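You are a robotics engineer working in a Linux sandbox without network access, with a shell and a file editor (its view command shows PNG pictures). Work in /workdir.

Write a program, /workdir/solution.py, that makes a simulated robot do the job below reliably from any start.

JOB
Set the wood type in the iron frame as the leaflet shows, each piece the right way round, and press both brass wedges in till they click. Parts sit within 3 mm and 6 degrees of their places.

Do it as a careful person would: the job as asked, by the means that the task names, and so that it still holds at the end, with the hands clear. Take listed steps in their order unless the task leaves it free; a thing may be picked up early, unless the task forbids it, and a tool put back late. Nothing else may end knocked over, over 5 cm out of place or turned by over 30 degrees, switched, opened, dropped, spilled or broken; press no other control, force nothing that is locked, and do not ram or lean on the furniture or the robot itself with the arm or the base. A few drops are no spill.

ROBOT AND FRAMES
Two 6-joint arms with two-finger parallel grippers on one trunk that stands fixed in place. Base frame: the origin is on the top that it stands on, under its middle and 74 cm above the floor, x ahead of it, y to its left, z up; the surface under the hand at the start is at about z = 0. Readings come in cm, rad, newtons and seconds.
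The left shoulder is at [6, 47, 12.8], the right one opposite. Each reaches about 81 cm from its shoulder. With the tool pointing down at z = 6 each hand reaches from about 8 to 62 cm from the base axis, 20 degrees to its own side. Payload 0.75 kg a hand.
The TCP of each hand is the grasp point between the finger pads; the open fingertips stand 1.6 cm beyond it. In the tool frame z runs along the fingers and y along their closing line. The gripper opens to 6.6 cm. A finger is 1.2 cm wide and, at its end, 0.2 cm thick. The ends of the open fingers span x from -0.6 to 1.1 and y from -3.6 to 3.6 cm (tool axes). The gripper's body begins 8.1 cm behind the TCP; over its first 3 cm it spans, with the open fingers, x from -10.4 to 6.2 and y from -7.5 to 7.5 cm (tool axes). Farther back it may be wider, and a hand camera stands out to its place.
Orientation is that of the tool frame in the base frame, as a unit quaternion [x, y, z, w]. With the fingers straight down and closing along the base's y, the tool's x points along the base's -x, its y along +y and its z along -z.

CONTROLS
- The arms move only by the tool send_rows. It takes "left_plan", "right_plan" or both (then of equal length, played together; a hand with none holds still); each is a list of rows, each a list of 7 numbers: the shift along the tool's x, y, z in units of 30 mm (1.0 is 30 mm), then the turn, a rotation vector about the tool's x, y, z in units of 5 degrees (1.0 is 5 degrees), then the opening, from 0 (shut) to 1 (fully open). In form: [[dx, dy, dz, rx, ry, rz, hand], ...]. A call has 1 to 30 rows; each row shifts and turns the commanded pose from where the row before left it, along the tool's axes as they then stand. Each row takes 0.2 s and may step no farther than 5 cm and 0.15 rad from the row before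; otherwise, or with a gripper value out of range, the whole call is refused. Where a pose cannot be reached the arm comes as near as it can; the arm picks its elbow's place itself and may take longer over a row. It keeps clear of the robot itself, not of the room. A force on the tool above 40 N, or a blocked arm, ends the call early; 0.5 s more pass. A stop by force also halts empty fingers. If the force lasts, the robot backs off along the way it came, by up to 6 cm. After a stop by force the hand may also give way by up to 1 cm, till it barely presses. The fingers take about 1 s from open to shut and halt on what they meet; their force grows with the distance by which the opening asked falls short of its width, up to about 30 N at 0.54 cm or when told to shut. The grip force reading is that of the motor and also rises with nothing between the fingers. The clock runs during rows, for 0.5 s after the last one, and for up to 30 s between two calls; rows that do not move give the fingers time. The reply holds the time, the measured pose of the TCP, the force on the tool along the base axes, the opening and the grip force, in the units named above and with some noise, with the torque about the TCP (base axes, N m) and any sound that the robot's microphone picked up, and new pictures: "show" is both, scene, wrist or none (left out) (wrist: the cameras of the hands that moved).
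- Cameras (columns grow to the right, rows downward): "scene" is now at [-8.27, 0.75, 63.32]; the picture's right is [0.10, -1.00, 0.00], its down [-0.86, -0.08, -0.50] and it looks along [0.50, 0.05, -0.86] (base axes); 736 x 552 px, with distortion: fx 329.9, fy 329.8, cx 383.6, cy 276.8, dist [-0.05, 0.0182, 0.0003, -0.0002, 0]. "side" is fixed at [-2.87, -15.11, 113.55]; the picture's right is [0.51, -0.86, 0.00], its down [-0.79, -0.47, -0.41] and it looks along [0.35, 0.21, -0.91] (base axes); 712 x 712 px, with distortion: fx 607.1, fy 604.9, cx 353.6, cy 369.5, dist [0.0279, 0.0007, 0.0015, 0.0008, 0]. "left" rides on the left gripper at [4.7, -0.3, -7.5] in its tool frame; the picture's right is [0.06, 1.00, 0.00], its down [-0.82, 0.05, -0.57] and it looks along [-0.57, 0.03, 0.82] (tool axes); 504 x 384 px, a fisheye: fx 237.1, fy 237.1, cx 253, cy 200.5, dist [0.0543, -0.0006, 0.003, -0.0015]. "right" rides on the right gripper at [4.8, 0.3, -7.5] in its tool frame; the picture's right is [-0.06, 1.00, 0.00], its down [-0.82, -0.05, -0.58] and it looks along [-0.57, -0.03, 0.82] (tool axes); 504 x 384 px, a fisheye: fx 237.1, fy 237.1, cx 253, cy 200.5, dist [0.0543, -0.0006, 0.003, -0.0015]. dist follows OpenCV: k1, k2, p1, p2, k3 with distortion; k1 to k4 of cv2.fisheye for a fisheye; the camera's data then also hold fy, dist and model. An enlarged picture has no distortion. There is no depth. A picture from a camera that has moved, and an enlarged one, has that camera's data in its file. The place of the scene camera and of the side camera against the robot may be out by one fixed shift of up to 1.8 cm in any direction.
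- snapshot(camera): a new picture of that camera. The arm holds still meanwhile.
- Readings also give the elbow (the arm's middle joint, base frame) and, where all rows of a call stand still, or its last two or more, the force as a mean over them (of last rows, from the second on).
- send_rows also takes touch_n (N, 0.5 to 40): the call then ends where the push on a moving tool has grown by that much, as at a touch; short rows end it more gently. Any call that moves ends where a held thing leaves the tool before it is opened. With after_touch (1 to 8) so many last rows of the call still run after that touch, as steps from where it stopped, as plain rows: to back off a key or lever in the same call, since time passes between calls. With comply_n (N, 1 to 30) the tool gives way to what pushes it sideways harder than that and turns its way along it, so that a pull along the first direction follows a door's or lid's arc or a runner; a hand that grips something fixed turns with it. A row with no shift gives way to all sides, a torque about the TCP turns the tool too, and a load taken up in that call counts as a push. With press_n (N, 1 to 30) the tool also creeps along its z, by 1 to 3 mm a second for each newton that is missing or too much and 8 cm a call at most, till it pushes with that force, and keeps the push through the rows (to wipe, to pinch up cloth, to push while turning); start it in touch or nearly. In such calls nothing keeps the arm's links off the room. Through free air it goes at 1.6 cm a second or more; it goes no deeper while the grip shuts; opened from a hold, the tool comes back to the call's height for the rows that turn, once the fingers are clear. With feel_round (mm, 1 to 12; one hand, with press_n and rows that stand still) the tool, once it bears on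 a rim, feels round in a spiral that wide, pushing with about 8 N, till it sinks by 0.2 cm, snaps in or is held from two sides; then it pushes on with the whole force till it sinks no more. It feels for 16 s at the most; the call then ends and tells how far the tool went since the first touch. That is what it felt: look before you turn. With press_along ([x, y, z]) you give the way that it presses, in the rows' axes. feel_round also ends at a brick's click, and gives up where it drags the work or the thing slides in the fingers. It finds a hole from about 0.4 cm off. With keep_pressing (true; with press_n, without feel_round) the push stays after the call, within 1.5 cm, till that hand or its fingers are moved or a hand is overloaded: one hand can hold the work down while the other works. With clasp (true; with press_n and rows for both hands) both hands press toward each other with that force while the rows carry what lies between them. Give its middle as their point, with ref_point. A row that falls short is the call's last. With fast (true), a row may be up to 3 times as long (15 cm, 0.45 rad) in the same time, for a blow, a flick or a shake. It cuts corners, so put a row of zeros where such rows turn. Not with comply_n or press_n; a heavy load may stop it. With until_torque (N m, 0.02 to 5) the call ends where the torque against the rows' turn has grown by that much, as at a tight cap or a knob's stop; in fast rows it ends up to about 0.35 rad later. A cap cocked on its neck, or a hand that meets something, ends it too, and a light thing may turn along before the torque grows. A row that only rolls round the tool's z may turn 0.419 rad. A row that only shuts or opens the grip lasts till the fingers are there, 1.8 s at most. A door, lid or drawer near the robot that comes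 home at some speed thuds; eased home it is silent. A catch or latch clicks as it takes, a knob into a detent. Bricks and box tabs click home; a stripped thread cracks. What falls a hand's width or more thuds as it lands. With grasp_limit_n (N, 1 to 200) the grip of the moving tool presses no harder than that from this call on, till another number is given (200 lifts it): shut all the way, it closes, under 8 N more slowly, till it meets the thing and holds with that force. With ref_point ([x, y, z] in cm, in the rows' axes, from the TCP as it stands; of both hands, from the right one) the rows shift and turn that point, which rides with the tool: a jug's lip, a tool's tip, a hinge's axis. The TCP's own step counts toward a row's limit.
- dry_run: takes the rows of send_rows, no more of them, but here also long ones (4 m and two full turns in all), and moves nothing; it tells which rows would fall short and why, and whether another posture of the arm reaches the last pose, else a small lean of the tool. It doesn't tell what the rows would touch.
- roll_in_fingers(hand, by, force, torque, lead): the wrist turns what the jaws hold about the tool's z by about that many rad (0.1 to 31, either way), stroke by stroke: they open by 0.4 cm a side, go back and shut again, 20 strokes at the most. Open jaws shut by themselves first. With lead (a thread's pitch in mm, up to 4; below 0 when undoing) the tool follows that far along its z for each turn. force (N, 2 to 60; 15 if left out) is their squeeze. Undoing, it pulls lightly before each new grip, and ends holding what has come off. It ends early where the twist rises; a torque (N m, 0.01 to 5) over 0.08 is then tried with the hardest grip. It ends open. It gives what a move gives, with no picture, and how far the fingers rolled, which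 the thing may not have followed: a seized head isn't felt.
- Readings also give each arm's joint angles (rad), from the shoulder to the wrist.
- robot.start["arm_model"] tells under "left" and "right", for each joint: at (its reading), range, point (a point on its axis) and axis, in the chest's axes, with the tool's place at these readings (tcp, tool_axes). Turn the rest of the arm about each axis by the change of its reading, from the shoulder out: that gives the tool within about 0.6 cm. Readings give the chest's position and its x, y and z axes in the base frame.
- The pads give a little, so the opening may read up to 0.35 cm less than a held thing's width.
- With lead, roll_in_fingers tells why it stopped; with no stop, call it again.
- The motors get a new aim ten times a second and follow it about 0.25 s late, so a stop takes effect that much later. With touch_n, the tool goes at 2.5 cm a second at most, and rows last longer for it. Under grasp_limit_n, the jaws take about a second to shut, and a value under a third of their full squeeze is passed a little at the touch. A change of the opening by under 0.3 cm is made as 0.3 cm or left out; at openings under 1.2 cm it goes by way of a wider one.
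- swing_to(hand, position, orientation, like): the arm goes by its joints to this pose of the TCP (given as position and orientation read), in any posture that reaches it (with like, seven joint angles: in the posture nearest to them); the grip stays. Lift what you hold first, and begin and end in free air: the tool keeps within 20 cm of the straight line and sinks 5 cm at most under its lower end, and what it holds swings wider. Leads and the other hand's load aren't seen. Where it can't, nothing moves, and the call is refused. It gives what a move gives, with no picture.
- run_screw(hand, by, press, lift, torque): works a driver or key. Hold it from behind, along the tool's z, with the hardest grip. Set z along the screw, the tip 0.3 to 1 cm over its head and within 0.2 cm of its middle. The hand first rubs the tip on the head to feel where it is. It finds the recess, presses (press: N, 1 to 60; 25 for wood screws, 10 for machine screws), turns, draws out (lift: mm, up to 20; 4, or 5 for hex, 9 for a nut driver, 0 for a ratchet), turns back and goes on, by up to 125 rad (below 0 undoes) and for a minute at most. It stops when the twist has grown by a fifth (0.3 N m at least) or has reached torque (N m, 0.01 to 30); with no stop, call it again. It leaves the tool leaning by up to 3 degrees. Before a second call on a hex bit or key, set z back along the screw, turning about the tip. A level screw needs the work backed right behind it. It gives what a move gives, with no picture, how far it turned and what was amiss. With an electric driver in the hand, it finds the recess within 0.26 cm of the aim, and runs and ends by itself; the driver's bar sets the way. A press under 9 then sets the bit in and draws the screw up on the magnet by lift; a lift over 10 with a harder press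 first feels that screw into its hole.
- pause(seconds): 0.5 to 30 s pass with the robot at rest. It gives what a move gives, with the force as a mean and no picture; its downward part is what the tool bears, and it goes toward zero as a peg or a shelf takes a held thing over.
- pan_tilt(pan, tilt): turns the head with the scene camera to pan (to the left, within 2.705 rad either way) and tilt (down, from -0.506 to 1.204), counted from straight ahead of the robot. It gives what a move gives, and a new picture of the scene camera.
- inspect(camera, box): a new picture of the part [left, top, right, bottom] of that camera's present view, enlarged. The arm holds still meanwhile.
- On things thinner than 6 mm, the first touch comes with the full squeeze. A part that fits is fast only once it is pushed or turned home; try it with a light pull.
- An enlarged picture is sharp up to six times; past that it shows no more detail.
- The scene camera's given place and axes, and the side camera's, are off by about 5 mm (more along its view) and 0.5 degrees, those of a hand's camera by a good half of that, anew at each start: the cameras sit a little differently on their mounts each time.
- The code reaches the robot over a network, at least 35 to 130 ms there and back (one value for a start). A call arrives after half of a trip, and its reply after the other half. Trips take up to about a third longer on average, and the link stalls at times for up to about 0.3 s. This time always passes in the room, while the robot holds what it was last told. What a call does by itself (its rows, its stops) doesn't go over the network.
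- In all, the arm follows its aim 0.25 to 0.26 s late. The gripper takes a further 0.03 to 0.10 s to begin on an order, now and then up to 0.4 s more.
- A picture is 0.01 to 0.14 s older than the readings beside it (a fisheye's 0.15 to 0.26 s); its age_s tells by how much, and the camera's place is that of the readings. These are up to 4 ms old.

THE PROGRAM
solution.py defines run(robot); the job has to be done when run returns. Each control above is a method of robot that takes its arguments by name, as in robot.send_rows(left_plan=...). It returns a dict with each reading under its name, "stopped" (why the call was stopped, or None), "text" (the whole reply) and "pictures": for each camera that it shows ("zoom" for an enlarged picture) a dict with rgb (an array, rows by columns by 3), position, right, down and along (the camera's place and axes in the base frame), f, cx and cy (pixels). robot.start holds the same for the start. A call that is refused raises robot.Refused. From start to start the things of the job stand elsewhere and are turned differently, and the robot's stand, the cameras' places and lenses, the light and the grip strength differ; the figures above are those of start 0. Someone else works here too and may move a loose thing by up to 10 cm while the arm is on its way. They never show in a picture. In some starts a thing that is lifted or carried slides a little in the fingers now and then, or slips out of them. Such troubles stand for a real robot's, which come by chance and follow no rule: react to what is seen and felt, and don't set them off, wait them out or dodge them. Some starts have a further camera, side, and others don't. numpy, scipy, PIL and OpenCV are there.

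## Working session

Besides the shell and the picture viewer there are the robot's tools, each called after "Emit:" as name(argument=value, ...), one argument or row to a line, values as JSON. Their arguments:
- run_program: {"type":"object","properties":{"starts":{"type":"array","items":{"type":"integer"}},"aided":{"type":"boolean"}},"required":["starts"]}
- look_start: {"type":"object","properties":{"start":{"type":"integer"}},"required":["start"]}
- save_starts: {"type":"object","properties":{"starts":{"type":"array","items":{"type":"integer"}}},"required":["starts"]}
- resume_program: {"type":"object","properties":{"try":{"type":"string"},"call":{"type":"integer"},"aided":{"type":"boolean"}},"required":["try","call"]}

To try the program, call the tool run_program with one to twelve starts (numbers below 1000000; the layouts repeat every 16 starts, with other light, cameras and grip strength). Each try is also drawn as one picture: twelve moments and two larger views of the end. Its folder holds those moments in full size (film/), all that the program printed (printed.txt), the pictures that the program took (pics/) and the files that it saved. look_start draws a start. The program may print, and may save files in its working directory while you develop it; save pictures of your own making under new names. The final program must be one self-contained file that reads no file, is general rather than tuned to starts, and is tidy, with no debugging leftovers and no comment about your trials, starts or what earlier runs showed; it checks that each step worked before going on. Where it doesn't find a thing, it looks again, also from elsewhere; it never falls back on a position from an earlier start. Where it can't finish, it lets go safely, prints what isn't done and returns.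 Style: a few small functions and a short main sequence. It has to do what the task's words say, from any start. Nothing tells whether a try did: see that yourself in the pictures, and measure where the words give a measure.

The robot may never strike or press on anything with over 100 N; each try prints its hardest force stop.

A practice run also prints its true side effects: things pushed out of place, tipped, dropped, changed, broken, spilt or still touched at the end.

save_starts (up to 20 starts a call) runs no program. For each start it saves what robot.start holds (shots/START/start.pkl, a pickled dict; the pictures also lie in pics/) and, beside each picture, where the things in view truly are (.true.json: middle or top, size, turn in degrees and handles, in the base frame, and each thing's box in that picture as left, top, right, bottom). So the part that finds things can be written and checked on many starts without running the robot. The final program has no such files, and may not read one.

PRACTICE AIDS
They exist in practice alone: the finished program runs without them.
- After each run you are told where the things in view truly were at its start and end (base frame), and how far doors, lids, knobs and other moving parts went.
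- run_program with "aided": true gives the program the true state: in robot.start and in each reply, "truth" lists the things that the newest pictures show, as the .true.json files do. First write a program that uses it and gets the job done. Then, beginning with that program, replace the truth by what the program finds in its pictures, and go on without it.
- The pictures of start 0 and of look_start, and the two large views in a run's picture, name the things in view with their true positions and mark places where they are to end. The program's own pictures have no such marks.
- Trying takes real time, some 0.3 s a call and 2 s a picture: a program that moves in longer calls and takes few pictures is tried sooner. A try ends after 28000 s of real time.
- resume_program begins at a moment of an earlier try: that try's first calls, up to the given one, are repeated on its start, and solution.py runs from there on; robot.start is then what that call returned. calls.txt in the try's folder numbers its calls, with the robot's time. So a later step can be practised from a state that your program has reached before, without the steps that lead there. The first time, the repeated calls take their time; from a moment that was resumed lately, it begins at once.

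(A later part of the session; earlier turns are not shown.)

```bash
cd /workdir && cat src/d_arm.py src/e_finding.py
```

```text
# ---------------------------------------------------------------- one arm

UPPER_ARM, FOREARM, HAND, BEND = math.hypot(5.955, 30), 30.0, 19.97, math.atan2(5.955, 30)
LOWEST = np.array([-2.0, -1.7, 0.45, -2.0, 0.3, -2.95])
HIGHEST = np.array([2.0, 1.15, 2.9, 2.0, 2.12, 2.95])
SLACK = np.array([4.5, 1.5, 2.5, 2.5, 2.5, 4]) / 1000  # a joint sticks, and is left alone, within this of its aim
ERROR_SPREAD = np.r_[[0.05] * 6, [1.0] * 3, [0.015] * 3, [0.1] * 3, [0.004] * 3]
DOWN = np.diag([-1.0, 1, -1])


class Trouble(Exception):
    """A step did not work out; it may be tried again."""


class Arm:
    """An arm with soft joints. Poses are those of the hand's axes, as they truly stand in the room.

    `errors` holds the joints' offsets, the base's shift and the hand's, as learnt from views of the frame."""

    def __init__(self, robot, side):
        self.robot, self.side = robot, side
        self.shoulder = np.array([6, 47 if side == 'left' else -47, 12.8])
        self.sightings, self.bias = [], np.zeros((6, 2))
        self.set_errors(np.zeros(18))
        self.take(robot.start)
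        self.given_mount = inv(self.read_pose) @ View(robot.start['pictures'][side]).pose
        self.mount = inv(TIP) @ self.given_mount
        self.opening, self.parked, self.heard = FULL_WIDTH, False, []
        self.held, self.hold, self.first_hold = None, None, None
        self.command, self.aim, self.way, self.driven = None, self.joints, np.ones(6), np.zeros(6, bool)
        self.expected = self.joints

    def take(self, reply):
        turn = Rotation.from_quat(reply[self.side + '_orientation']).as_matrix()
        self.read_pose = pose(reply[self.side + '_position'], turn)
        self.joints = self.solve(self.read_pose)
        self.width, self.force = reply[self.side + '_width'], np.array(reply[self.side + '_force'])
        return reply

    def tool(self, q):
        """The TCP's pose as the motors would read it."""
        waist = rot('z', q[0])
        forearm = waist @ rot('y', q[1] + q[2])
        turn = forearm @ rot('z', q[3]) @ rot('y', q[4]) @ rot('z', q[5])
        return pose(self.elbow(q) + FOREARM * forearm[:, 2] + HAND * turn[:, 2], turn)

    def elbow(self, q):
        out, up = math.sin(q[1] + BEND), math.cos(q[1] + BEND)
        return self.shoulder + UPPER_ARM * np.array([out * math.cos(q[0]), out * math.sin(q[0]), up])

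    def solve(self, T):
        """The joints, elbow up, that `tool` turns into T; stretched out where T is too far."""
        x, y, z = T[:3, 3] - HAND * T[:3, 2] - self.shoulder
        cosine = (x * x + y * y + z * z - UPPER_ARM ** 2 - FOREARM ** 2) / (2 * UPPER_ARM * FOREARM)
        bend = math.acos(min(1, max(-1, cosine)))
        lift = math.atan2(math.hypot(x, y), z) - math.atan2(FOREARM * math.sin(bend), UPPER_ARM + FOREARM * cosine)
        M = (rot('z', math.atan2(y, x)) @ rot('y', lift + bend)).T @ T[:3, :3]
        return np.array([math.atan2(y, x), lift - BEND, bend + BEND, math.atan2(M[1, 2], M[0, 2]),
                         math.acos(min(1, max(-1, M[2, 2]))), math.atan2(M[2, 1], -M[2, 0])])

    def set_errors(self, errors):
        self.errors, self.base, self.tip = errors, twist(errors[6:12]), TIP @ twist(errors[12:])

    def hand(self, q):
        return self.base @ self.tool(q + self.errors[:6]) @ self.tip

    def joints_for(self, T):
        return self.solve(inv(self.base) @ T @ inv(self.tip)) - self.errors[:6]

    def reaches(self, q):
        return bool(((q > LOWEST) & (q < HIGHEST)).all())

    @property
    def pose(self):
        return self.hand(self.joints)

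    def line(self, start, end, step):
        """Joints along a straight, eased move, at most `step` cm apart."""
        A, B = self.tool(start), self.tool(end)
        turned = np.abs(end - start)
        length = max(np.linalg.norm(B[:3, 3] - A[:3, 3]) / step, (turned[0] + turned[3:].sum()) / min(0.09, step / 15))
        path = []
        for t in (1 - np.cos(np.linspace(0, np.pi, 2 + int(1.6 * length))[1:])) / 2:
            T = A + (B - A) * t
            T[:3, 2] = unit(T[:3, 2])
            path.append(np.r_[self.solve(T)[:5], start[5] + (end[5] - start[5]) * t])
        return path

    def lag(self, q):
        """How far each joint rests from its command after moving the way it last did."""
        forearm = math.sin(q[1] + q[2])
        load = (UPPER_ARM * math.sin(q[1] + BEND) + 18 * forearm) / 40
        sag = np.array([0, 2 + 17 * load, 10 * forearm, 0, 0, 0])
        friction = np.array([2.8, 3.5 + 12 * abs(load), 2 + 7.5 * abs(forearm), 3.7, 3.7, 3.7])
        return (sag - self.way * friction) / 1000 + self.bias[range(6), (self.way > 0).astype(int)]

    def steer(self, path, wrist_only):
        """Commands that make the joints follow a path; the wrist makes up for large joints that stay stuck."""
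        stuck = ((np.abs(np.array(path) - self.joints).max(0) < SLACK) | wrist_only) & (np.arange(6) < 3)
        commands, command, at = [], self.command, self.joints
        self.driven = np.zeros(6, bool)
        for q in path:
            wanted, q = self.hand(q)[:2, 3], np.where(stuck, self.joints, q)
            got = self.hand(q)[:2, 3]
            J = np.column_stack([self.hand(q + d)[:2, 3] - got for d in 1e-4 * np.eye(6)[3:5]]) / 1e-4
            q[3:5] += np.linalg.solve(J.T @ J + 10 * np.eye(2), J.T @ (wanted - got))
            moves = (np.abs(q - at) > SLACK) | (self.driven & ((q - at) * self.way > 0))
            self.way, at = np.where(moves, np.sign(q - at), self.way), np.where(moves, q, at)
            self.driven |= moves
            command = np.where(self.driven, at - self.lag(at), command)
            commands.append(command)
        self.expected = at
        return commands

    def follow(self, path, wrist_only=False, **options):
        """Send the rows for a path of joints, and return the last reply."""
        if self.command is None:
            self.anchor()
        commands = self.steer(path, wrist_only)
        poses = [self.tool(q) for q in [self.command] + commands]
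        units = np.r_[[3.0] * 3, [np.radians(5)] * 3]
        rows = [[*(untwist(inv(A) @ B) / units), self.opening / FULL_WIDTH] for A, B in zip(poses, poses[1:])]
        self.command, self.aim, self.parked = commands[-1], path[-1], False
        for first in range(0, len(rows), 30):
            reply = self.send(rows[first:first + 30], **options)
        return reply

    def send(self, rows, **options):
        reply = self.take(self.robot.send_rows(**{self.side + '_plan': rows}, show='none', **options))
        self.heard.append(reply.get('heard') or '')
        if reply['stopped']:
            self.start_afresh()
            raise Trouble(f"the {self.side} arm was stopped: {reply['stopped']}")
        return reply

    def start_afresh(self):
        """Go on from where the arm is, not from where it was sent."""
        self.command, self.aim = None, self.joints

    def anchor(self):
        """Rows count from the commanded pose, so give the arm a command that is known."""
        self.command = self.joints - self.lag(self.joints)
        T = self.tool(self.command)
        self.take(self.robot.swing_to(hand=self.side, position=list(T[:3, 3]),
                                      orientation=list(Rotation.from_matrix(T[:3, :3]).as_quat())))

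    def glide(self, *poses, step=0.6, **options):
        """Go straight through poses, whatever is touched on the way."""
        path = [self.aim]
        for q in map(self.joints_for, poses):
            q[5] = path[-1][5] + wrap(q[5] - path[-1][5])
            path += self.line(path[-1], q, step)
        return self.follow(path[1:], **options)

    def settle(self):
        """In free air, correct till the hand is where it was sent; small misses are left to the wrist."""
        for _ in range(4):
            missed = np.where(self.driven, self.joints - self.expected, 0)
            side = range(6), (self.way > 0).astype(int)
            self.bias[side] = np.clip(self.bias[side] + 0.5 * missed, -0.008, 0.008)
            self.driven[:] = False
            trace('settle', self.side, self.miss(), missed * 1000)  #D
            aside, high = np.linalg.norm(self.miss()[:2]), abs(self.miss()[2])
            if aside < 0.1 and high < 0.22:
                break
            self.follow([self.aim] * 2, wrist_only=aside < 0.3 and high < 0.22)

    def miss(self):
        """How far the fingertips are from where they were sent."""
        return self.pose[:3, 3] - self.hand(self.aim)[:3, 3]

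    def set_fingers(self, opening):
        self.opening = float(np.clip(opening, 0, FULL_WIDTH))
        return self.send([[0] * 6 + [self.opening / FULL_WIDTH]] * 3)

    def look(self, box=None):
        """A view from the hand; it also holds the joints from which it was taken, and what the fingers may hide."""
        reply = self.robot.inspect(camera=self.side, box=box) if box else self.robot.snapshot(camera=self.side)
        view = View(reply['pictures']['zoom' if box else self.side])
        view.joints = self.solve(view.pose @ inv(self.given_mount))
        view.fingers = [(finger_cover(round(self.width, 1)), inv(self.mount))]
        return view

    def camera(self, view):
        return self.hand(view.joints) @ self.mount

    def note(self, joints, fit):
        """Keep a sighting of the frame: the joints, the hand's pose in the frame's axes, and how far to trust it."""
        seen = inv(fit.pose) @ inv(self.mount)
        lever = np.kron(np.eye(2), seen[:3, :3])
        lever[:3, 3:] = np.cross(seen[:3, 3], seen[:3, :3].T).T
        spread = np.linalg.inv(0.3 * fit.information + 1e-3 * np.eye(6))
        spread += lever @ np.diag([0.05] * 3 + [0.003] * 3) ** 2 @ lever.T
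        self.sightings.append((joints, seen, np.linalg.inv(np.linalg.cholesky(spread))))

    def learn(self, frame):
        """Fit `errors` to all sightings of the frame."""
        def misfit(errors):
            self.set_errors(errors)
            return np.concatenate([weights @ untwist(seen @ inv(self.hand(q)) @ frame)
                                   for q, seen, weights in self.sightings] + [errors / ERROR_SPREAD])

        self.set_errors(least_squares(misfit, self.errors, loss='soft_l1', f_scale=2, x_scale=ERROR_SPREAD, max_nfev=8).x)
# ---------------------------------------------------------------- finding things on the table

# Typical looks of the materials against the mat: red over green, green over blue, and brightness.
LOOKS = {TABLE: [(0, 0, 0), (0.02, 0.01, -0.7)], STONE: [(0.18, 0.1, 0.35)], IRON: [(0.16, 0.04, -0.7)],
         WOOD: [(0.28, 0.28, -0.7), (0.35, 0.37, -0.2), (0.41, 0.47, 0), (0.33, 0.36, 0.4)],
         DARK_WOOD: [(0.33, 0.17, -0.85), (0.42, 0.25, -0.65), (0.49, 0.33, -0.45)],
         BLUE_INK: [(0.15, -0.16, -0.67)], RED_INK: [(1.2, 0.03, -0.4), (0.8, 0.12, -0.3)],
         BRASS: [(0.27, 0.8, -0.7), (0.43, 1.07, -0.4), (0.3, 0.65, 0.5)],
         GLARE: [(0.18, 0.32, 0.2), (0.12, 0.23, 0.35), (0.15, 0.3, 0.65)]}
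# What it counts when a material (row) is expected and another (column) is seen.
AGREEMENT = np.array([[0, 0, 0, 0, 0, 0, 0, 0, 0],
                      [-1, 1, -0.5, 0, 0, 0, 0, 0, 0.3],
                      [-1, -1, 1, 0, 0, 0.5, 0, 0, -1],
                      [-1, -0.7, -0.6, 1, 0.6, -0.4, -0.4, -0.2, 1],
                      [-1, -1, -0.6, 0.3, 1, -0.5, -0.5, -0.5, -0.5],
                      [-1, -1, 0, -0.4, -0.2, 1, -0.5, -0.5, -0.5],
                      [-1, -1, -1, -0.4, -0.2, -0.5, 1, -0.5, -0.5],
                      [-1, -0.1, -0.6, 0, -0.5, -0.5, -0.5, 1, 0.9]], np.float32)
UPRIGHT = np.eye(3)
ON_SIDE = [rot('x', np.pi / 2), rot('x', -np.pi / 2)]
ON_FLANK = [rot('y', np.pi / 2), rot('y', -np.pi / 2)]
UPSIDE_DOWN = rot('x', np.pi)
USUAL_RESTS = dict(block=[UPRIGHT], strip=[UPRIGHT], stick=[UPRIGHT], wedge=[ON_SIDE[0], UPRIGHT])
OTHER_RESTS = dict(block=[*ON_SIDE, *ON_FLANK, UPSIDE_DOWN], strip=[ON_SIDE[0], UPSIDE_DOWN], stick=[ON_SIDE[0]],
                   wedge=[ON_FLANK[0], UPSIDE_DOWN])


def hues(tones):
    return np.stack([tones[..., 0] - tones[..., 1], tones[..., 1] - tones[..., 2], tones.mean(-1)], -1)


def material_chances(view, pixels):
    """For a 2-d array of pixels, the chance of each material."""
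    every = hues(view.tones[::4, ::4]).reshape(-1, 3)
    warmth = every[:, 0] + every[:, 1]
    mat = np.median(every[warmth < np.percentile(warmth, 8) + 0.05], axis=0)
    seen = hues(view.sample(pixels)) - mat
    distances = np.stack([np.min([np.linalg.norm((seen - look) * (1, 1, 0.13), axis=-1) for look in LOOKS[m]], 0)
                          for m in range(UNKNOWN)], -1)
    chances = np.exp((distances.min(-1, keepdims=True) - distances) / 0.02)
    return chances / chances.sum(-1, keepdims=True)


def resting(piece, rest, x, y, yaw, floor=0.0):
    return pose((x, y, floor + np.abs(rest[2]) @ piece.size / 2), rot('z', yaw) @ rest)


def rest_spread(T, slide, lift, tilt, turn):
    """A `spread` for Fit of a thing that lies flat at pose T."""
    up = np.abs(T[2, :3]).round()
    return np.r_[slide + (lift - slide) * up, tilt + (turn - tilt) * up]


def levelled(T):
    """T turned the least so that one of its axes is plumb."""
    up = np.where(np.abs(T[2, :3]) == np.abs(T[2, :3]).max(), np.sign(T[2, :3]), 0)
    return pose(T[:3, 3], Rotation.from_rotvec(np.cross(T[:3, :3] @ up, (0, 0, 1))).as_matrix() @ T[:3, :3])


def fit_resting(view, camera, piece, poses, others=(), doubt=None, lift=0.03):
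    """Refine the best of some poses of a piece that lies flat; it is turned half round if that fits better by `doubt`."""
    if piece.kind == 'wedge':
        across = np.cross(poses[-1][:3, 0], (0, 0, 1))
        poses = poses + [pose(shift * across) @ poses[-1] for shift in (-0.4, -0.2, 0.2, 0.4)]
    reaches = (5, 4, 3, 2, 2) if piece.kind == 'wedge' else (12, 8, 6, 4, 2, 2)
    spread = rest_spread(poses[0], 0.5, lift, 0.003, 0.1)

    def best_fit(turn):
        starts = [pose(T[:3, 3], rot('z', turn) @ T[:3, :3]) for T in poses]
        fits = [Fit(view, piece.shape, inv(camera) @ T, spread, others, reaches) for T in starts]
        return max(fits, key=lambda fit: fit.merit)

    best = best_fit(0)
    if doubt is not None and not (piece.symmetric and abs(poses[0][2, 2]) > 0.5):
        turned = best_fit(np.pi)
        trace('      merits', piece.name, best.merit, turned.merit)  #D
        best = turned if turned.merit > best.merit + doubt else best
    return levelled(camera @ best.pose), best


def fit_askew(view, camera, piece, T, chart, others):
    """Fit a piece that may lie tilted, propped on something, near pose T."""
    along = np.array([0, 0.07, -0.07] if piece.long else [0, 0.2, -0.2, 0.4, -0.4])
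    level = np.flatnonzero(np.abs(T[2, :3]) < 0.7)
    fits = []
    for axis, tilt, height in [(axis, *more) for axis in level
                               for more in product(along if axis else 1.5 * along, (0, -0.6, 0.6))]:
        start = chart.match(piece.shape, [raised(T, height) @ pose(turn=rot('xyz'[axis], tilt))])[2]
        fits.append(Fit(view, piece.shape, inv(camera) @ start, [0.3] * 3 + [0.1, *[0.4 / piece.size[0]] * 2], others))
    best = max(fits, key=lambda fit: fit.merit)
    return camera @ best.pose, best


class Chart:
    """What a view shows of the table between two corners, laid out flat at `scale` cells a centimetre."""

    def __init__(self, view, camera, low, high, scale, hiding=(), level=1.0):
        self.eye, self.low, self.scale, self.level = camera[:3, 3], np.array(low, float), scale, level
        xs, ys = (np.arange(a, b, 1 / scale) for a, b in zip(low, high))
        self.places = np.stack(np.meshgrid(xs, ys, [level]), -1)[:, :, 0]
        points = apply(inv(camera), self.places)
        pixels = view.project(points)
        self.seen = view.shows(pixels, 1) & (points[..., 2] > 0)
        if hiding:
            self.seen &= np.isinf(cast(hiding, unit(points.reshape(-1, 3)))[0]).reshape(self.seen.shape)
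        self.chances = (material_chances(view, pixels) * self.seen[..., None]).astype(np.float32)

    def outlines(self, shape, T):
        """The outline in cells, and the material, of each solid in the order in which to paint them."""
        from_above = apply(inv(T), self.eye)[2] > shape.middle[2]
        for solid in shape.solids if from_above else shape.solids[::-1]:
            way = apply(T, solid.corners) - self.eye
            places = self.eye[:2] + way[:, :2] * (self.level - self.eye[2]) / np.minimum(way[:, 2:], -0.5)
            yield cv2.convexHull(((places - self.low) * self.scale * 16).astype(np.int32))[:, 0], solid.material

    def paint(self, shape, T):
        """A picture of the shape's materials, and the cell of its corner."""
        outlines = list(self.outlines(shape, T))
        corners = np.vstack([outline for outline, _ in outlines]) // 16
        corner, size = corners.min(0), np.ptp(corners, axis=0) + 2
        picture = np.zeros(size[::-1] * 3, np.uint8)
        for outline, material in outlines:
            cv2.fillConvexPoly(picture, (outline - 16 * corner) * 3 + 16, material, shift=4)
        return picture[1::3, 1::3], corner

    def erase(self, shape, T):
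        """Forget what a known thing covers."""
        covered = np.zeros(self.seen.shape, np.uint8)
        for outline, _ in self.outlines(shape, T):
            cv2.fillConvexPoly(covered, outline, 1, shift=4)
        self.chances[cv2.dilate(covered, np.ones((3, 3))) > 0] = np.arange(UNKNOWN) == TABLE

    def match(self, shape, poses):
        """Slide the shape over the chart in each pose; the best area of agreement, its share of the shape, the pose."""
        gains, best = self.chances @ AGREEMENT.T, (0.0, 0.0, poses[0])
        for T in poses:
            picture, corner = self.paint(shape, T)
            if (np.array(picture.shape) > self.seen.shape).any():
                continue
            total = sum(cv2.matchTemplate(np.ascontiguousarray(gains[..., m]), (picture == m).astype(np.float32), cv2.TM_CCORR)
                        for m in {solid.material for solid in shape.solids})
            _, gain, _, at = cv2.minMaxLoc(total)
            if gain / self.scale ** 2 > best[0]:
                moved = pose((*((at - corner) / self.scale), 0)) @ T
                best = gain / self.scale ** 2, gain / np.count_nonzero(picture), moved
        return best

    def match_piece(self, piece, rests, floor=0.0):
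        """`match` for a piece at any turn, done once more near the best find."""
        x, y = self.places.mean((0, 1))[:2]
        step = np.radians(3 if piece.long else 12)
        poses = [resting(piece, rest, x, y, yaw, floor) for rest in rests
                 for yaw in np.arange(0, np.pi if piece.symmetric and abs(rest[2, 2]) > 0.5 else 2 * np.pi, step)]
        T = self.match(piece.shape, poses)[2]
        return self.match(piece.shape, [pose(T[:3, 3], rot('z', a * step) @ T[:3, :3]) for a in np.linspace(-0.5, 0.5, 5)])

    def coloured_area(self):
        return self.chances[..., WOOD:].sum() / self.scale ** 2

    def blobs(self):
        """The corners of each patch that has the colours of pieces, and how much of its rim is mat."""
        coloured = (self.chances[..., WOOD:].sum(-1) > 0.5).astype(np.uint8)
        count, labels = cv2.connectedComponents(cv2.morphologyEx(coloured, cv2.MORPH_CLOSE, np.ones((3, 3))))
        for patch in (labels == k for k in range(1, count)):
            rim = (cv2.dilate(patch.astype(np.uint8), np.ones((7, 7))) > 0) & ~patch
            if 3 < patch.sum() / self.scale ** 2 < 250 and self.seen[rim].all():
                places = self.places[patch][:, :2]
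                yield places.min(0), places.max(0), self.chances[rim][:, TABLE].mean()
```

```bash
cd /workdir && cat src/f_bench.py src/g_planning.py
```

```text
# ---------------------------------------------------------------- the table and what stands on it

PANS, HEAD_TILT = (0.0, 0.6, -0.6), 1.0
MAP_LOW, MAP_HIGH, MAP_SCALE = (-10, -85), (85, 85), 3
CARD_SLOPE, CARD_HEIGHT, CLUTTER_HEIGHT = 3.0, 28.0, 2.5
FRAME_BOXES = np.array([(solid.corners.min(0), solid.corners.max(0)) for solid in FRAME.solids])


class Bench:
    """All that is known of the table: the frame's pose, the pieces, and the heights of what is in the way."""

    def __init__(self, robot):
        self.robot, self.pieces = robot, leaflet_pieces()
        self.arms = [Arm(robot, side) for side in ('left', 'right')]
        self.frame, self.heights, self.mat, self.done = None, None, None, set()

    def bodies(self, camera, but=None, frame=False):
        """What the known pieces may hide, and the frame if asked for, as (shape, pose) in a camera's axes."""
        known = [(p.cover, p.pose) for p in self.pieces if p.pose is not None and p is not but]
        return [(shape, inv(camera) @ T) for shape, T in known + [(FRAME, self.frame)] * frame]

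    def on_stone(self, point, margin=0.0):
        low, high = FRAME_BOXES[0]
        xy = apply(inv(self.frame), (*point[:2], 0))[:2]
        return bool(((xy > low[:2] - margin) & (xy < high[:2] + margin)).all())

    def lies_flat(self, piece):
        """Whether a piece lies level on the table or on the stone."""
        foot = apply(piece.pose, piece.hull)[:, 2].min()
        return np.abs(piece.pose[2, :3]).max() > 0.999 and min(abs(foot), abs(foot - STONE_TOP)) < 0.35

    def is_set(self, piece):
        """Whether a piece stands in the frame the right way round, near enough to be pushed to its place."""
        if piece.pose is None:
            return False
        at = inv(self.frame) @ piece.pose
        low, high = np.sort([piece.seat[:3, 3] * (1, 1, 0) + (0, 0, piece.goal[2, 3]), piece.goal[:3, 3]], axis=0)
        slack = np.array([0.9, 0.9, 0.35])
        turn = wrap(yaw_of(at) - yaw_of(piece.goal), np.pi if piece.symmetric else 2 * np.pi)
        return bool(at[2, 2] > 0.99 and abs(turn) < 0.2 and ((at[:3, 3] > low - slack) & (at[:3, 3] < high + slack)).all())

    def scene_view(self, pan):
        """A view from the head, and the camera's pose as the frame in it tells."""
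        view = View(self.robot.pan_tilt(pan=pan, tilt=HEAD_TILT)['pictures']['scene'])
        frame = self.frame
        if frame is None:
            turns = [flat(35, 0, STONE_TOP, yaw) for yaw in np.radians(np.arange(-135, -44, 3))]
            frame = Chart(view, view.pose, (5, -60), (70, 60), 2, level=STONE_TOP).match(FRAME, turns)[2]
        fit = search(view, FRAME, inv(view.pose) @ frame, 0.03, [1.5, 1.5, 1.5, 0.015, 0.015, 0.03], self.bodies(view.pose))
        trace('scene', pan, fit.share)  #D
        if fit.share < 0.5:
            return view, view.pose
        if self.frame is None:
            seen = view.pose @ fit.pose
            self.frame = flat(*seen[:2, 3], STONE_TOP, yaw_of(seen))
        return view, self.frame @ inv(fit.pose)

    def zoom(self, view, camera, low, high):
        corners = [(x, y, z) for x in (low[0], high[0]) for y in (low[1], high[1]) for z in (0, 3)]
        box = view.box_round(apply(inv(camera), corners), 0.2)
        return View(self.robot.inspect(camera='scene', box=box)['pictures']['zoom'])

    def map_table(self):
        """Find the frame, and map the cards, which lean back from their feet, and the other clutter."""
        for pan in PANS + PANS[:1]:
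            view, camera = self.scene_view(pan)
            if self.frame is not None and pan == 0:
                break
        if self.frame is None:
            raise Trouble('the iron frame was not found')
        chart = Chart(view, camera, MAP_LOW, MAP_HIGH, MAP_SCALE)
        chart.erase(FRAME, self.frame)

        def broad(cells, size):
            return cv2.morphologyEx(cells.astype(np.uint8), cv2.MORPH_OPEN, np.ones((int(size * MAP_SCALE) | 1,) * 2)) > 0

        mat = chart.chances[..., TABLE] > 0.5
        clutter = broad(chart.seen & ~mat, 6.5)
        cards = clutter & broad(chart.chances[..., STONE] > 0.5, 1.5) & (chart.places[..., 0] > 30)
        behind = np.cumsum(np.maximum.accumulate(cards, axis=1), axis=1) / MAP_SCALE
        self.heights = np.maximum(np.minimum(behind * CARD_SLOPE, CARD_HEIGHT), clutter * CLUTTER_HEIGHT)
        places = chart.places[broad(mat, 3)][:, :2]
        self.mat = places.min(0), places.max(0)

    def check_frame(self):
        """Look at the pieces that should be in the frame, and forget the pose of any that is not seen there."""
        view, camera = self.scene_view(0)
        corners = apply(self.frame, FRAME.corners)[:, :2]
        view = self.zoom(view, camera, corners.min(0), corners.max(0))
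        fit = Fit(view, FRAME, inv(camera) @ self.frame, [0.5] * 3 + [0.008] * 3, self.bodies(camera))
        camera, inside = self.frame @ inv(fit.pose), [piece for piece in self.pieces if self.is_set(piece)]
        trace('check', fit.share, fit.count)  #D
        keep('frame', fit.pose)  #D
        for piece in inside:
            others = [(FRAME, fit.pose)] + [(p.shape, inv(camera) @ p.pose) for p in inside if p is not piece]
            T, seen = fit_resting(view, camera, piece, [piece.pose], others, doubt=0.15)
            trace('   check', piece.name, seen.share, seen.count, untwist(inv(piece.goal) @ inv(self.frame) @ T) * [1, 1, 1, 57, 57, 57])  #D
            keep('piece', piece.name, seen.pose)  #D
            piece.pose = T if seen.share > 0.35 else None

    def survey(self):
        """Find all pieces that are not in their places, from as many sides as it takes."""
        if any(self.is_set(piece) for piece in self.pieces):
            self.check_frame()
        missing = [piece for piece in self.pieces if not self.is_set(piece)]
        for piece in missing:
            piece.pose = None
        close_ups = []
        for pan in PANS:
            view, camera = self.scene_view(pan)
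            chart = self.unexplained(Chart(view, camera, MAP_LOW, MAP_HIGH, MAP_SCALE))
            for low, high, on_mat in sorted(chart.blobs(), key=lambda blob: -blob[2]):
                middle = (low + high) / 2
                known = any(p.pose is not None and np.linalg.norm(p.pose[:2, 3] - middle) < 1.2 for p in missing)
                on_table = (middle > self.mat[0] + 1).all() and (middle < self.mat[1] - 1).all()
                if missing and on_table and not known and (on_mat > 0.25 or self.on_stone(middle)):
                    close = self.zoom(view, camera, low - 2.5, high + 2.5)
                    close_ups.append((close, camera, low - 2.5, high + 2.5))
                    self.recognise(*close_ups[-1], [USUAL_RESTS], 0.68)
                if not self.missing():
                    return
        for needed, close_up in product((0.58, 0.4), close_ups):
            self.recognise(*close_up, [USUAL_RESTS, OTHER_RESTS], needed)

    def missing(self):
        return [piece for piece in self.pieces if piece.pose is None]

    def unexplained(self, chart):
        for piece in self.pieces:
            if piece.pose is not None:
                chart.erase(piece.shape, piece.pose)
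        return chart

    def recognise(self, view, camera, low, high, rests, needed):
        """Give a pose to each missing piece that an enlarged view shows between two corners."""
        chart = self.unexplained(Chart(view, camera, low, high, 7))
        floor = STONE_TOP * self.on_stone((low + high) / 2)
        while self.missing() and chart.coloured_area() > 4:
            fitting = [p for p in self.missing() if not p.long or max(high - low) > 18]
            for group in ([p for p in fitting if p.long], [p for p in fitting if not p.long]):
                finds = [(*chart.match_piece(p, [r for table in rests for r in table[p.kind]], floor), p) for p in group]
                finds.sort(key=lambda find: -find[0])
                trace('match', [(p.name, round(area, 1), round(share, 2)) for area, share, _, p in finds[:2]])  #D
                if finds and finds[0][1] > needed:
                    break
            else:
                return
            _, _, T, piece = finds[0]
            T = fit_resting(view, camera, piece, [T], self.bodies(camera, frame=True), doubt=0)[0]
            piece.pose = self.propped(piece, T, camera[:3, 3])
            chart.erase(piece.shape, piece.pose)

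    def propped(self, piece, T, eye):
        """The pose T, brought nearer along the line of sight till the piece is not sunk into anything else."""
        core, obstacles = piece.hull * np.maximum(0.2, 1 - 0.8 / piece.size), self.obstacles(but=piece)
        for height in np.arange(0, 2.5, 0.2):
            P = pose((eye - T[:3, 3]) * height / (eye[2] - T[2, 3])) @ T
            if self.clearance(apply(P, core), obstacles) > 0:
                return P
        return T

    def obstacles(self, but=None):
        """The frame's bars and the pieces as boxes: the inverse of each pose, and half of each size."""
        boxes = [(self.frame @ pose((low + high) / 2), (high - low) / 2) for low, high in FRAME_BOXES]
        boxes += [(p.pose, p.size / 2) for p in self.pieces if p.pose is not None and p is not but]
        return np.array([inv(T) for T, _ in boxes]), np.array([half for _, half in boxes])

    def clearance(self, points, obstacles):
        """The least distance of points from the table and the boxes on it."""
        low = points[points[:, 2] < 8]
        if not len(low):
            return 3.0
        local = np.einsum('kij,nj->kni', obstacles[0][:, :3, :3], low) + obstacles[0][:, None, :3, 3]
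        return min(low[:, 2].min(), (np.abs(local) - obstacles[1][:, None]).max(-1).min())

    def in_the_open(self, points):
        """Whether points keep off the cards, the clutter, the sides of the table and the robot's trunk and bases."""
        cells = np.clip((points[:, :2] - MAP_LOW) * MAP_SCALE, 0, np.array(self.heights.shape[::-1]) - 1).astype(int)
        z, heights = points[:, 2], self.heights[cells[:, 1], cells[:, 0]]
        from_trunk = np.hypot(points[:, 0], points[:, 1])
        from_base = np.hypot(points[:, 0] - 6, np.abs(points[:, 1]) - 47)
        return not (((heights > 0) & (z < heights + 0.5)) | (points[:, 1] < self.mat[0][1]) | (points[:, 1] > self.mat[1][1] + 5)
                    | (from_trunk < np.where(z < 4, 5.5, 4)) | ((from_base < 8.5) & (z < 16))).any()

    def allows(self, arm, q, opening, obstacles, finger_gap=0.12, load=None):
        """Whether the arm may stand at these joints; `load` holds points of a carried piece, in the hand's axes."""
        if not arm.reaches(q):
            return False
        T = arm.hand(q)
        fingers, body = (apply(T, points) for points in hand_points(round(opening, 1)))
        if load is not None:
            fingers = np.vstack([fingers, apply(T, load)])
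        forearm = np.linspace(apply(T, (0, 0, -HAND)), arm.elbow(q), 6)
        return (self.in_the_open(np.vstack([fingers, body, forearm - (0, 0, 4)])) and np.hypot(*forearm[:, :2].T).min() > 9
                and self.clearance(fingers, obstacles) > finger_gap and self.clearance(body, obstacles) > 0.8)
# ---------------------------------------------------------------- choosing grips and routes

CARRY_HEIGHT = 7.0  # of the fingertips over the table
MOST_MOVES = 8  # of one piece
HALF_TURN = flat(0, 0, 0, np.pi)
Move = namedtuple('Move', 'cost arm grip opening target final')


def grip_pose(point, closing, approach):
    return pose(point, np.column_stack([np.cross(closing, approach), closing, approach]))


def grip_width(piece, grip):
    return np.abs(grip[:3, 1]) @ piece.size


def lean_of(T):
    return math.acos(np.clip(-T[2, 2], -1, 1))


def plumb(T):
    """The hand's pose T turned about its closing line till the fingers point down."""
    return grip_pose(T[:3, 3], unit(T[:3, 1] * (1, 1, 0)), (0, 0, -1))


def carry_height(piece):
    return CARRY_HEIGHT + 2 * bool(piece and piece.long)


def carried(T, piece=None):
    return raised(T, max(2.0, carry_height(piece) - T[2, 3]))


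def setting_grips(piece):
    """The hand's poses, in the piece's axes, that leave room to set the piece in the frame."""
    if piece.kind == 'wedge':
        for side, lean in product((1, -1), np.radians([0, 20, -20, 40, -40, 45, -45])):
            grip = grip_pose((0, 0, 0.3), (side, 0, 0), rot('x', lean) @ (0, 0, -1))
            if grip[2, 0] > -0.4:
                yield grip
        return
    height = dict(stick=0.55, strip=1.3, block=1.15)[piece.kind] - piece.size[2] / 2
    for side, lean, x in product((1, -1), np.radians([0, 11, -11, 22, -22, 33, -33]), (0, 3, -3) if piece.long else (0,)):
        yield grip_pose((x, 0, height + 0.5 * abs(math.sin(lean))), (0, side, 0), rot('y', lean) @ (0, 0, -1))


def loose_grips(piece):
    """The hand's poses, in the piece's axes, for moving the piece on the table or rolling it onto another face."""
    for axis, side, quarter, lean in product(range(3), (1, -1), range(4), (0, 19, 38, 52, 71)):
        approach = rot('xyz'[axis], np.radians(90 * quarter + lean)) @ np.eye(3)[axis - 1]
        for x in (0, 3, -3, 6, -6) if piece.long else (0,):
            if piece.size[axis] < 5.5:
                yield grip_pose((x, 0, 0), side * np.eye(3)[axis], approach)


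def strain(arm, T):
    """A cost for leaning the hand and stretching the arm."""
    return 2 * lean_of(T) + 12 * max(0, 1.2 - arm.joints_for(T)[2]) ** 2


def room_for(bench, arm, T, opening, obstacles, gap=0.12):
    """Whether the hand can come down to pose T with this opening."""
    if abs(T[2, 1]) > 0.45 or lean_of(T) > 0.95 or not arm.reaches(arm.joints_for(T)):
        return False
    return all(bench.allows(arm, arm.joints_for(P), opening, obstacles, gap) for P in (T, raised(T, 1.5), carried(T)))


def opening_for(bench, arm, T, width, obstacles):
    """The widest useful opening with which the hand can come down to T, if any."""
    for spare in (1.6, 1.0, 0.6):
        if room_for(bench, arm, T, min(FULL_WIDTH, width + spare), obstacles):
            return min(FULL_WIDTH, width + spare)
    return None


def ways_in(bench, piece, obstacles):
    """(cost, arm, grip, seat) for all the ways in which a hand can set the piece."""
    ways = []
    for arm, grip, turn in product(bench.arms, setting_grips(piece), [np.eye(4), HALF_TURN][:1 + piece.symmetric]):
        T = bench.frame @ piece.seat @ turn @ grip
        spare = abs(arm.joints_for(T)[5]) < 2.8 and arm.joints_for(T)[2] > 0.62
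        if spare and room_for(bench, arm, T, grip_width(piece, grip) + 0.4, obstacles, gap=-0.1):
            ways.append((strain(arm, T) + 0.2 * abs(grip[0, 3]), arm, grip, piece.seat @ turn))
    return sorted(ways, key=lambda way: way[0])


def direct_move(bench, piece, at, ways, obstacles):
    """The best move that takes the piece from pose `at` into the frame, if any."""
    moves = []
    for cost, arm, grip, seat in ways:
        if moves and cost > min(move.cost for move in moves):
            break
        T = at @ grip
        opening = opening_for(bench, arm, T, grip_width(piece, grip), obstacles)
        if opening:
            roll = abs(arm.joints_for(T)[5] - arm.joints_for(bench.frame @ seat @ grip)[5])
            cost += 0.3 * strain(arm, T) + 0.05 * roll + 0.5 * (grip_width(piece, grip) + 1.6 - opening)
            moves.append(Move(cost, arm, grip, opening, seat, True))
    return min(moves, key=lambda move: move.cost, default=None)


def free_poses(bench, piece, rest, obstacles):
    """Poses on a given face, with room all round, on the open table; those near the frame first."""
    spots = sorted(product(np.arange(14, 45, 5), np.arange(-44, 45, 4)),
                   key=lambda spot: np.linalg.norm(spot - bench.frame[:2, 3] + (6, 0)))
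    halo = np.vstack([piece.hull + shift for shift in np.r_[np.eye(3), -np.eye(3)] * 2.5])
    for (x, y), yaw in product(spots, np.radians([0, 90, 180, 270, 45, 135, 225, 315])):
        T = resting(piece, rest, x, y, yaw)
        points = apply(T, halo) * (1, 1, 0) + (0, 0, 1)
        if bench.in_the_open(points) and bench.clearance(points, obstacles) > 0.3:
            yield T


def quarter_turns(T):
    return int(round(1 - T[2, 2]))


def relay_move(bench, piece, ways, obstacles):
    """The best move to a free spot from which the piece can go into the frame, or that turns it nearer to upright."""
    holds = []
    for arm, grip in product(bench.arms, loose_grips(piece)):
        opening = opening_for(bench, arm, piece.pose @ grip, grip_width(piece, grip), obstacles)
        if opening:
            holds.append((strain(arm, piece.pose @ grip) + 0.2 * abs(grip[0, 3]) - 0.5 * (opening - grip_width(piece, grip)),
                          arm, grip, opening))
    holds.sort(key=lambda hold: hold[0])
    now = levelled(piece.pose)[:3, :3]
    rests = [now] + [UPRIGHT] * (quarter_turns(now) == 1) + (ON_FLANK + ON_SIDE) * (quarter_turns(now) == 2)
    for rest in rests:
        moves = []
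        for T in islice(free_poses(bench, piece, rest, obstacles), 500):
            onward = direct_move(bench, piece, T, ways, obstacles)
            if onward or quarter_turns(rest) < quarter_turns(now):
                for cost, arm, grip, opening in holds:
                    if room_for(bench, arm, T @ grip, grip_width(piece, grip) + 1.0, obstacles):
                        cost += strain(arm, T @ grip) + (onward.cost if onward else 5) + 0.01 * len(moves)
                        moves.append(Move(cost, arm, grip, opening, T, False))
                        break
            if len(moves) > 25:
                break
        if moves:
            return min(moves, key=lambda move: move.cost)
    return None


def next_move(bench, piece):
    obstacles = bench.obstacles(but=piece)
    ways = ways_in(bench, piece, obstacles)
    move = direct_move(bench, piece, piece.pose, ways, obstacles) or relay_move(bench, piece, ways, obstacles)
    if move is None:
        raise Trouble(f'no hand can get at the {piece.name}')
    return move


def route(bench, arm, end):
    """Joints along a free way to the joints `end`, if there is one."""
    start, obstacles = arm.aim, bench.obstacles(but=arm.held)
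    load = apply(arm.hold, arm.held.hull) if arm.held else None
    opening = arm.width if arm.held else max(arm.width, arm.opening)

    def lifted(q, by):
        return np.r_[arm.joints_for(raised(arm.hand(q), by))[:5], q[5]]

    def over(x, y, z, q):
        return np.r_[arm.joints_for(pose((x, y, z), DOWN))[:5], q[5]]

    def length(stops):
        return sum(len(arm.line(a, b, 4)) + 3 for a, b in zip([start] + stops, stops + [end]))

    def detours():
        yield []
        yield from ([lifted(start, by), lifted(end, by)] for by in (2, 5))
        spots = list(product((20, 28, 36), np.sign(arm.shoulder[1]) * np.arange(0, 51, 10), (9, 15)))
        yield from sorted(([over(*spot, (start + end) / 2)] for spot in spots), key=length)
        yield from sorted(([over(*spot, start), over(*spot, end)] for spot in spots), key=length)

    near = 0.05 + np.array([0.5 * (arm.hand(q)[2, 3] > CARRY_HEIGHT - 0.5) for q in (start, end)]).min()
    for stops in detours():
        path = [q for a, b in zip([start] + stops, stops + [end]) for q in arm.line(a, b, 3)]
        inner = [q for q in path if min(np.abs(q - start).max(), np.abs(q - end).max()) > 0.04]
        if all(bench.allows(arm, q, opening, obstacles, near, load) for q in inner):
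            trace('route', arm.side, len(stops), len(path))  #D
            return path
    return None
```

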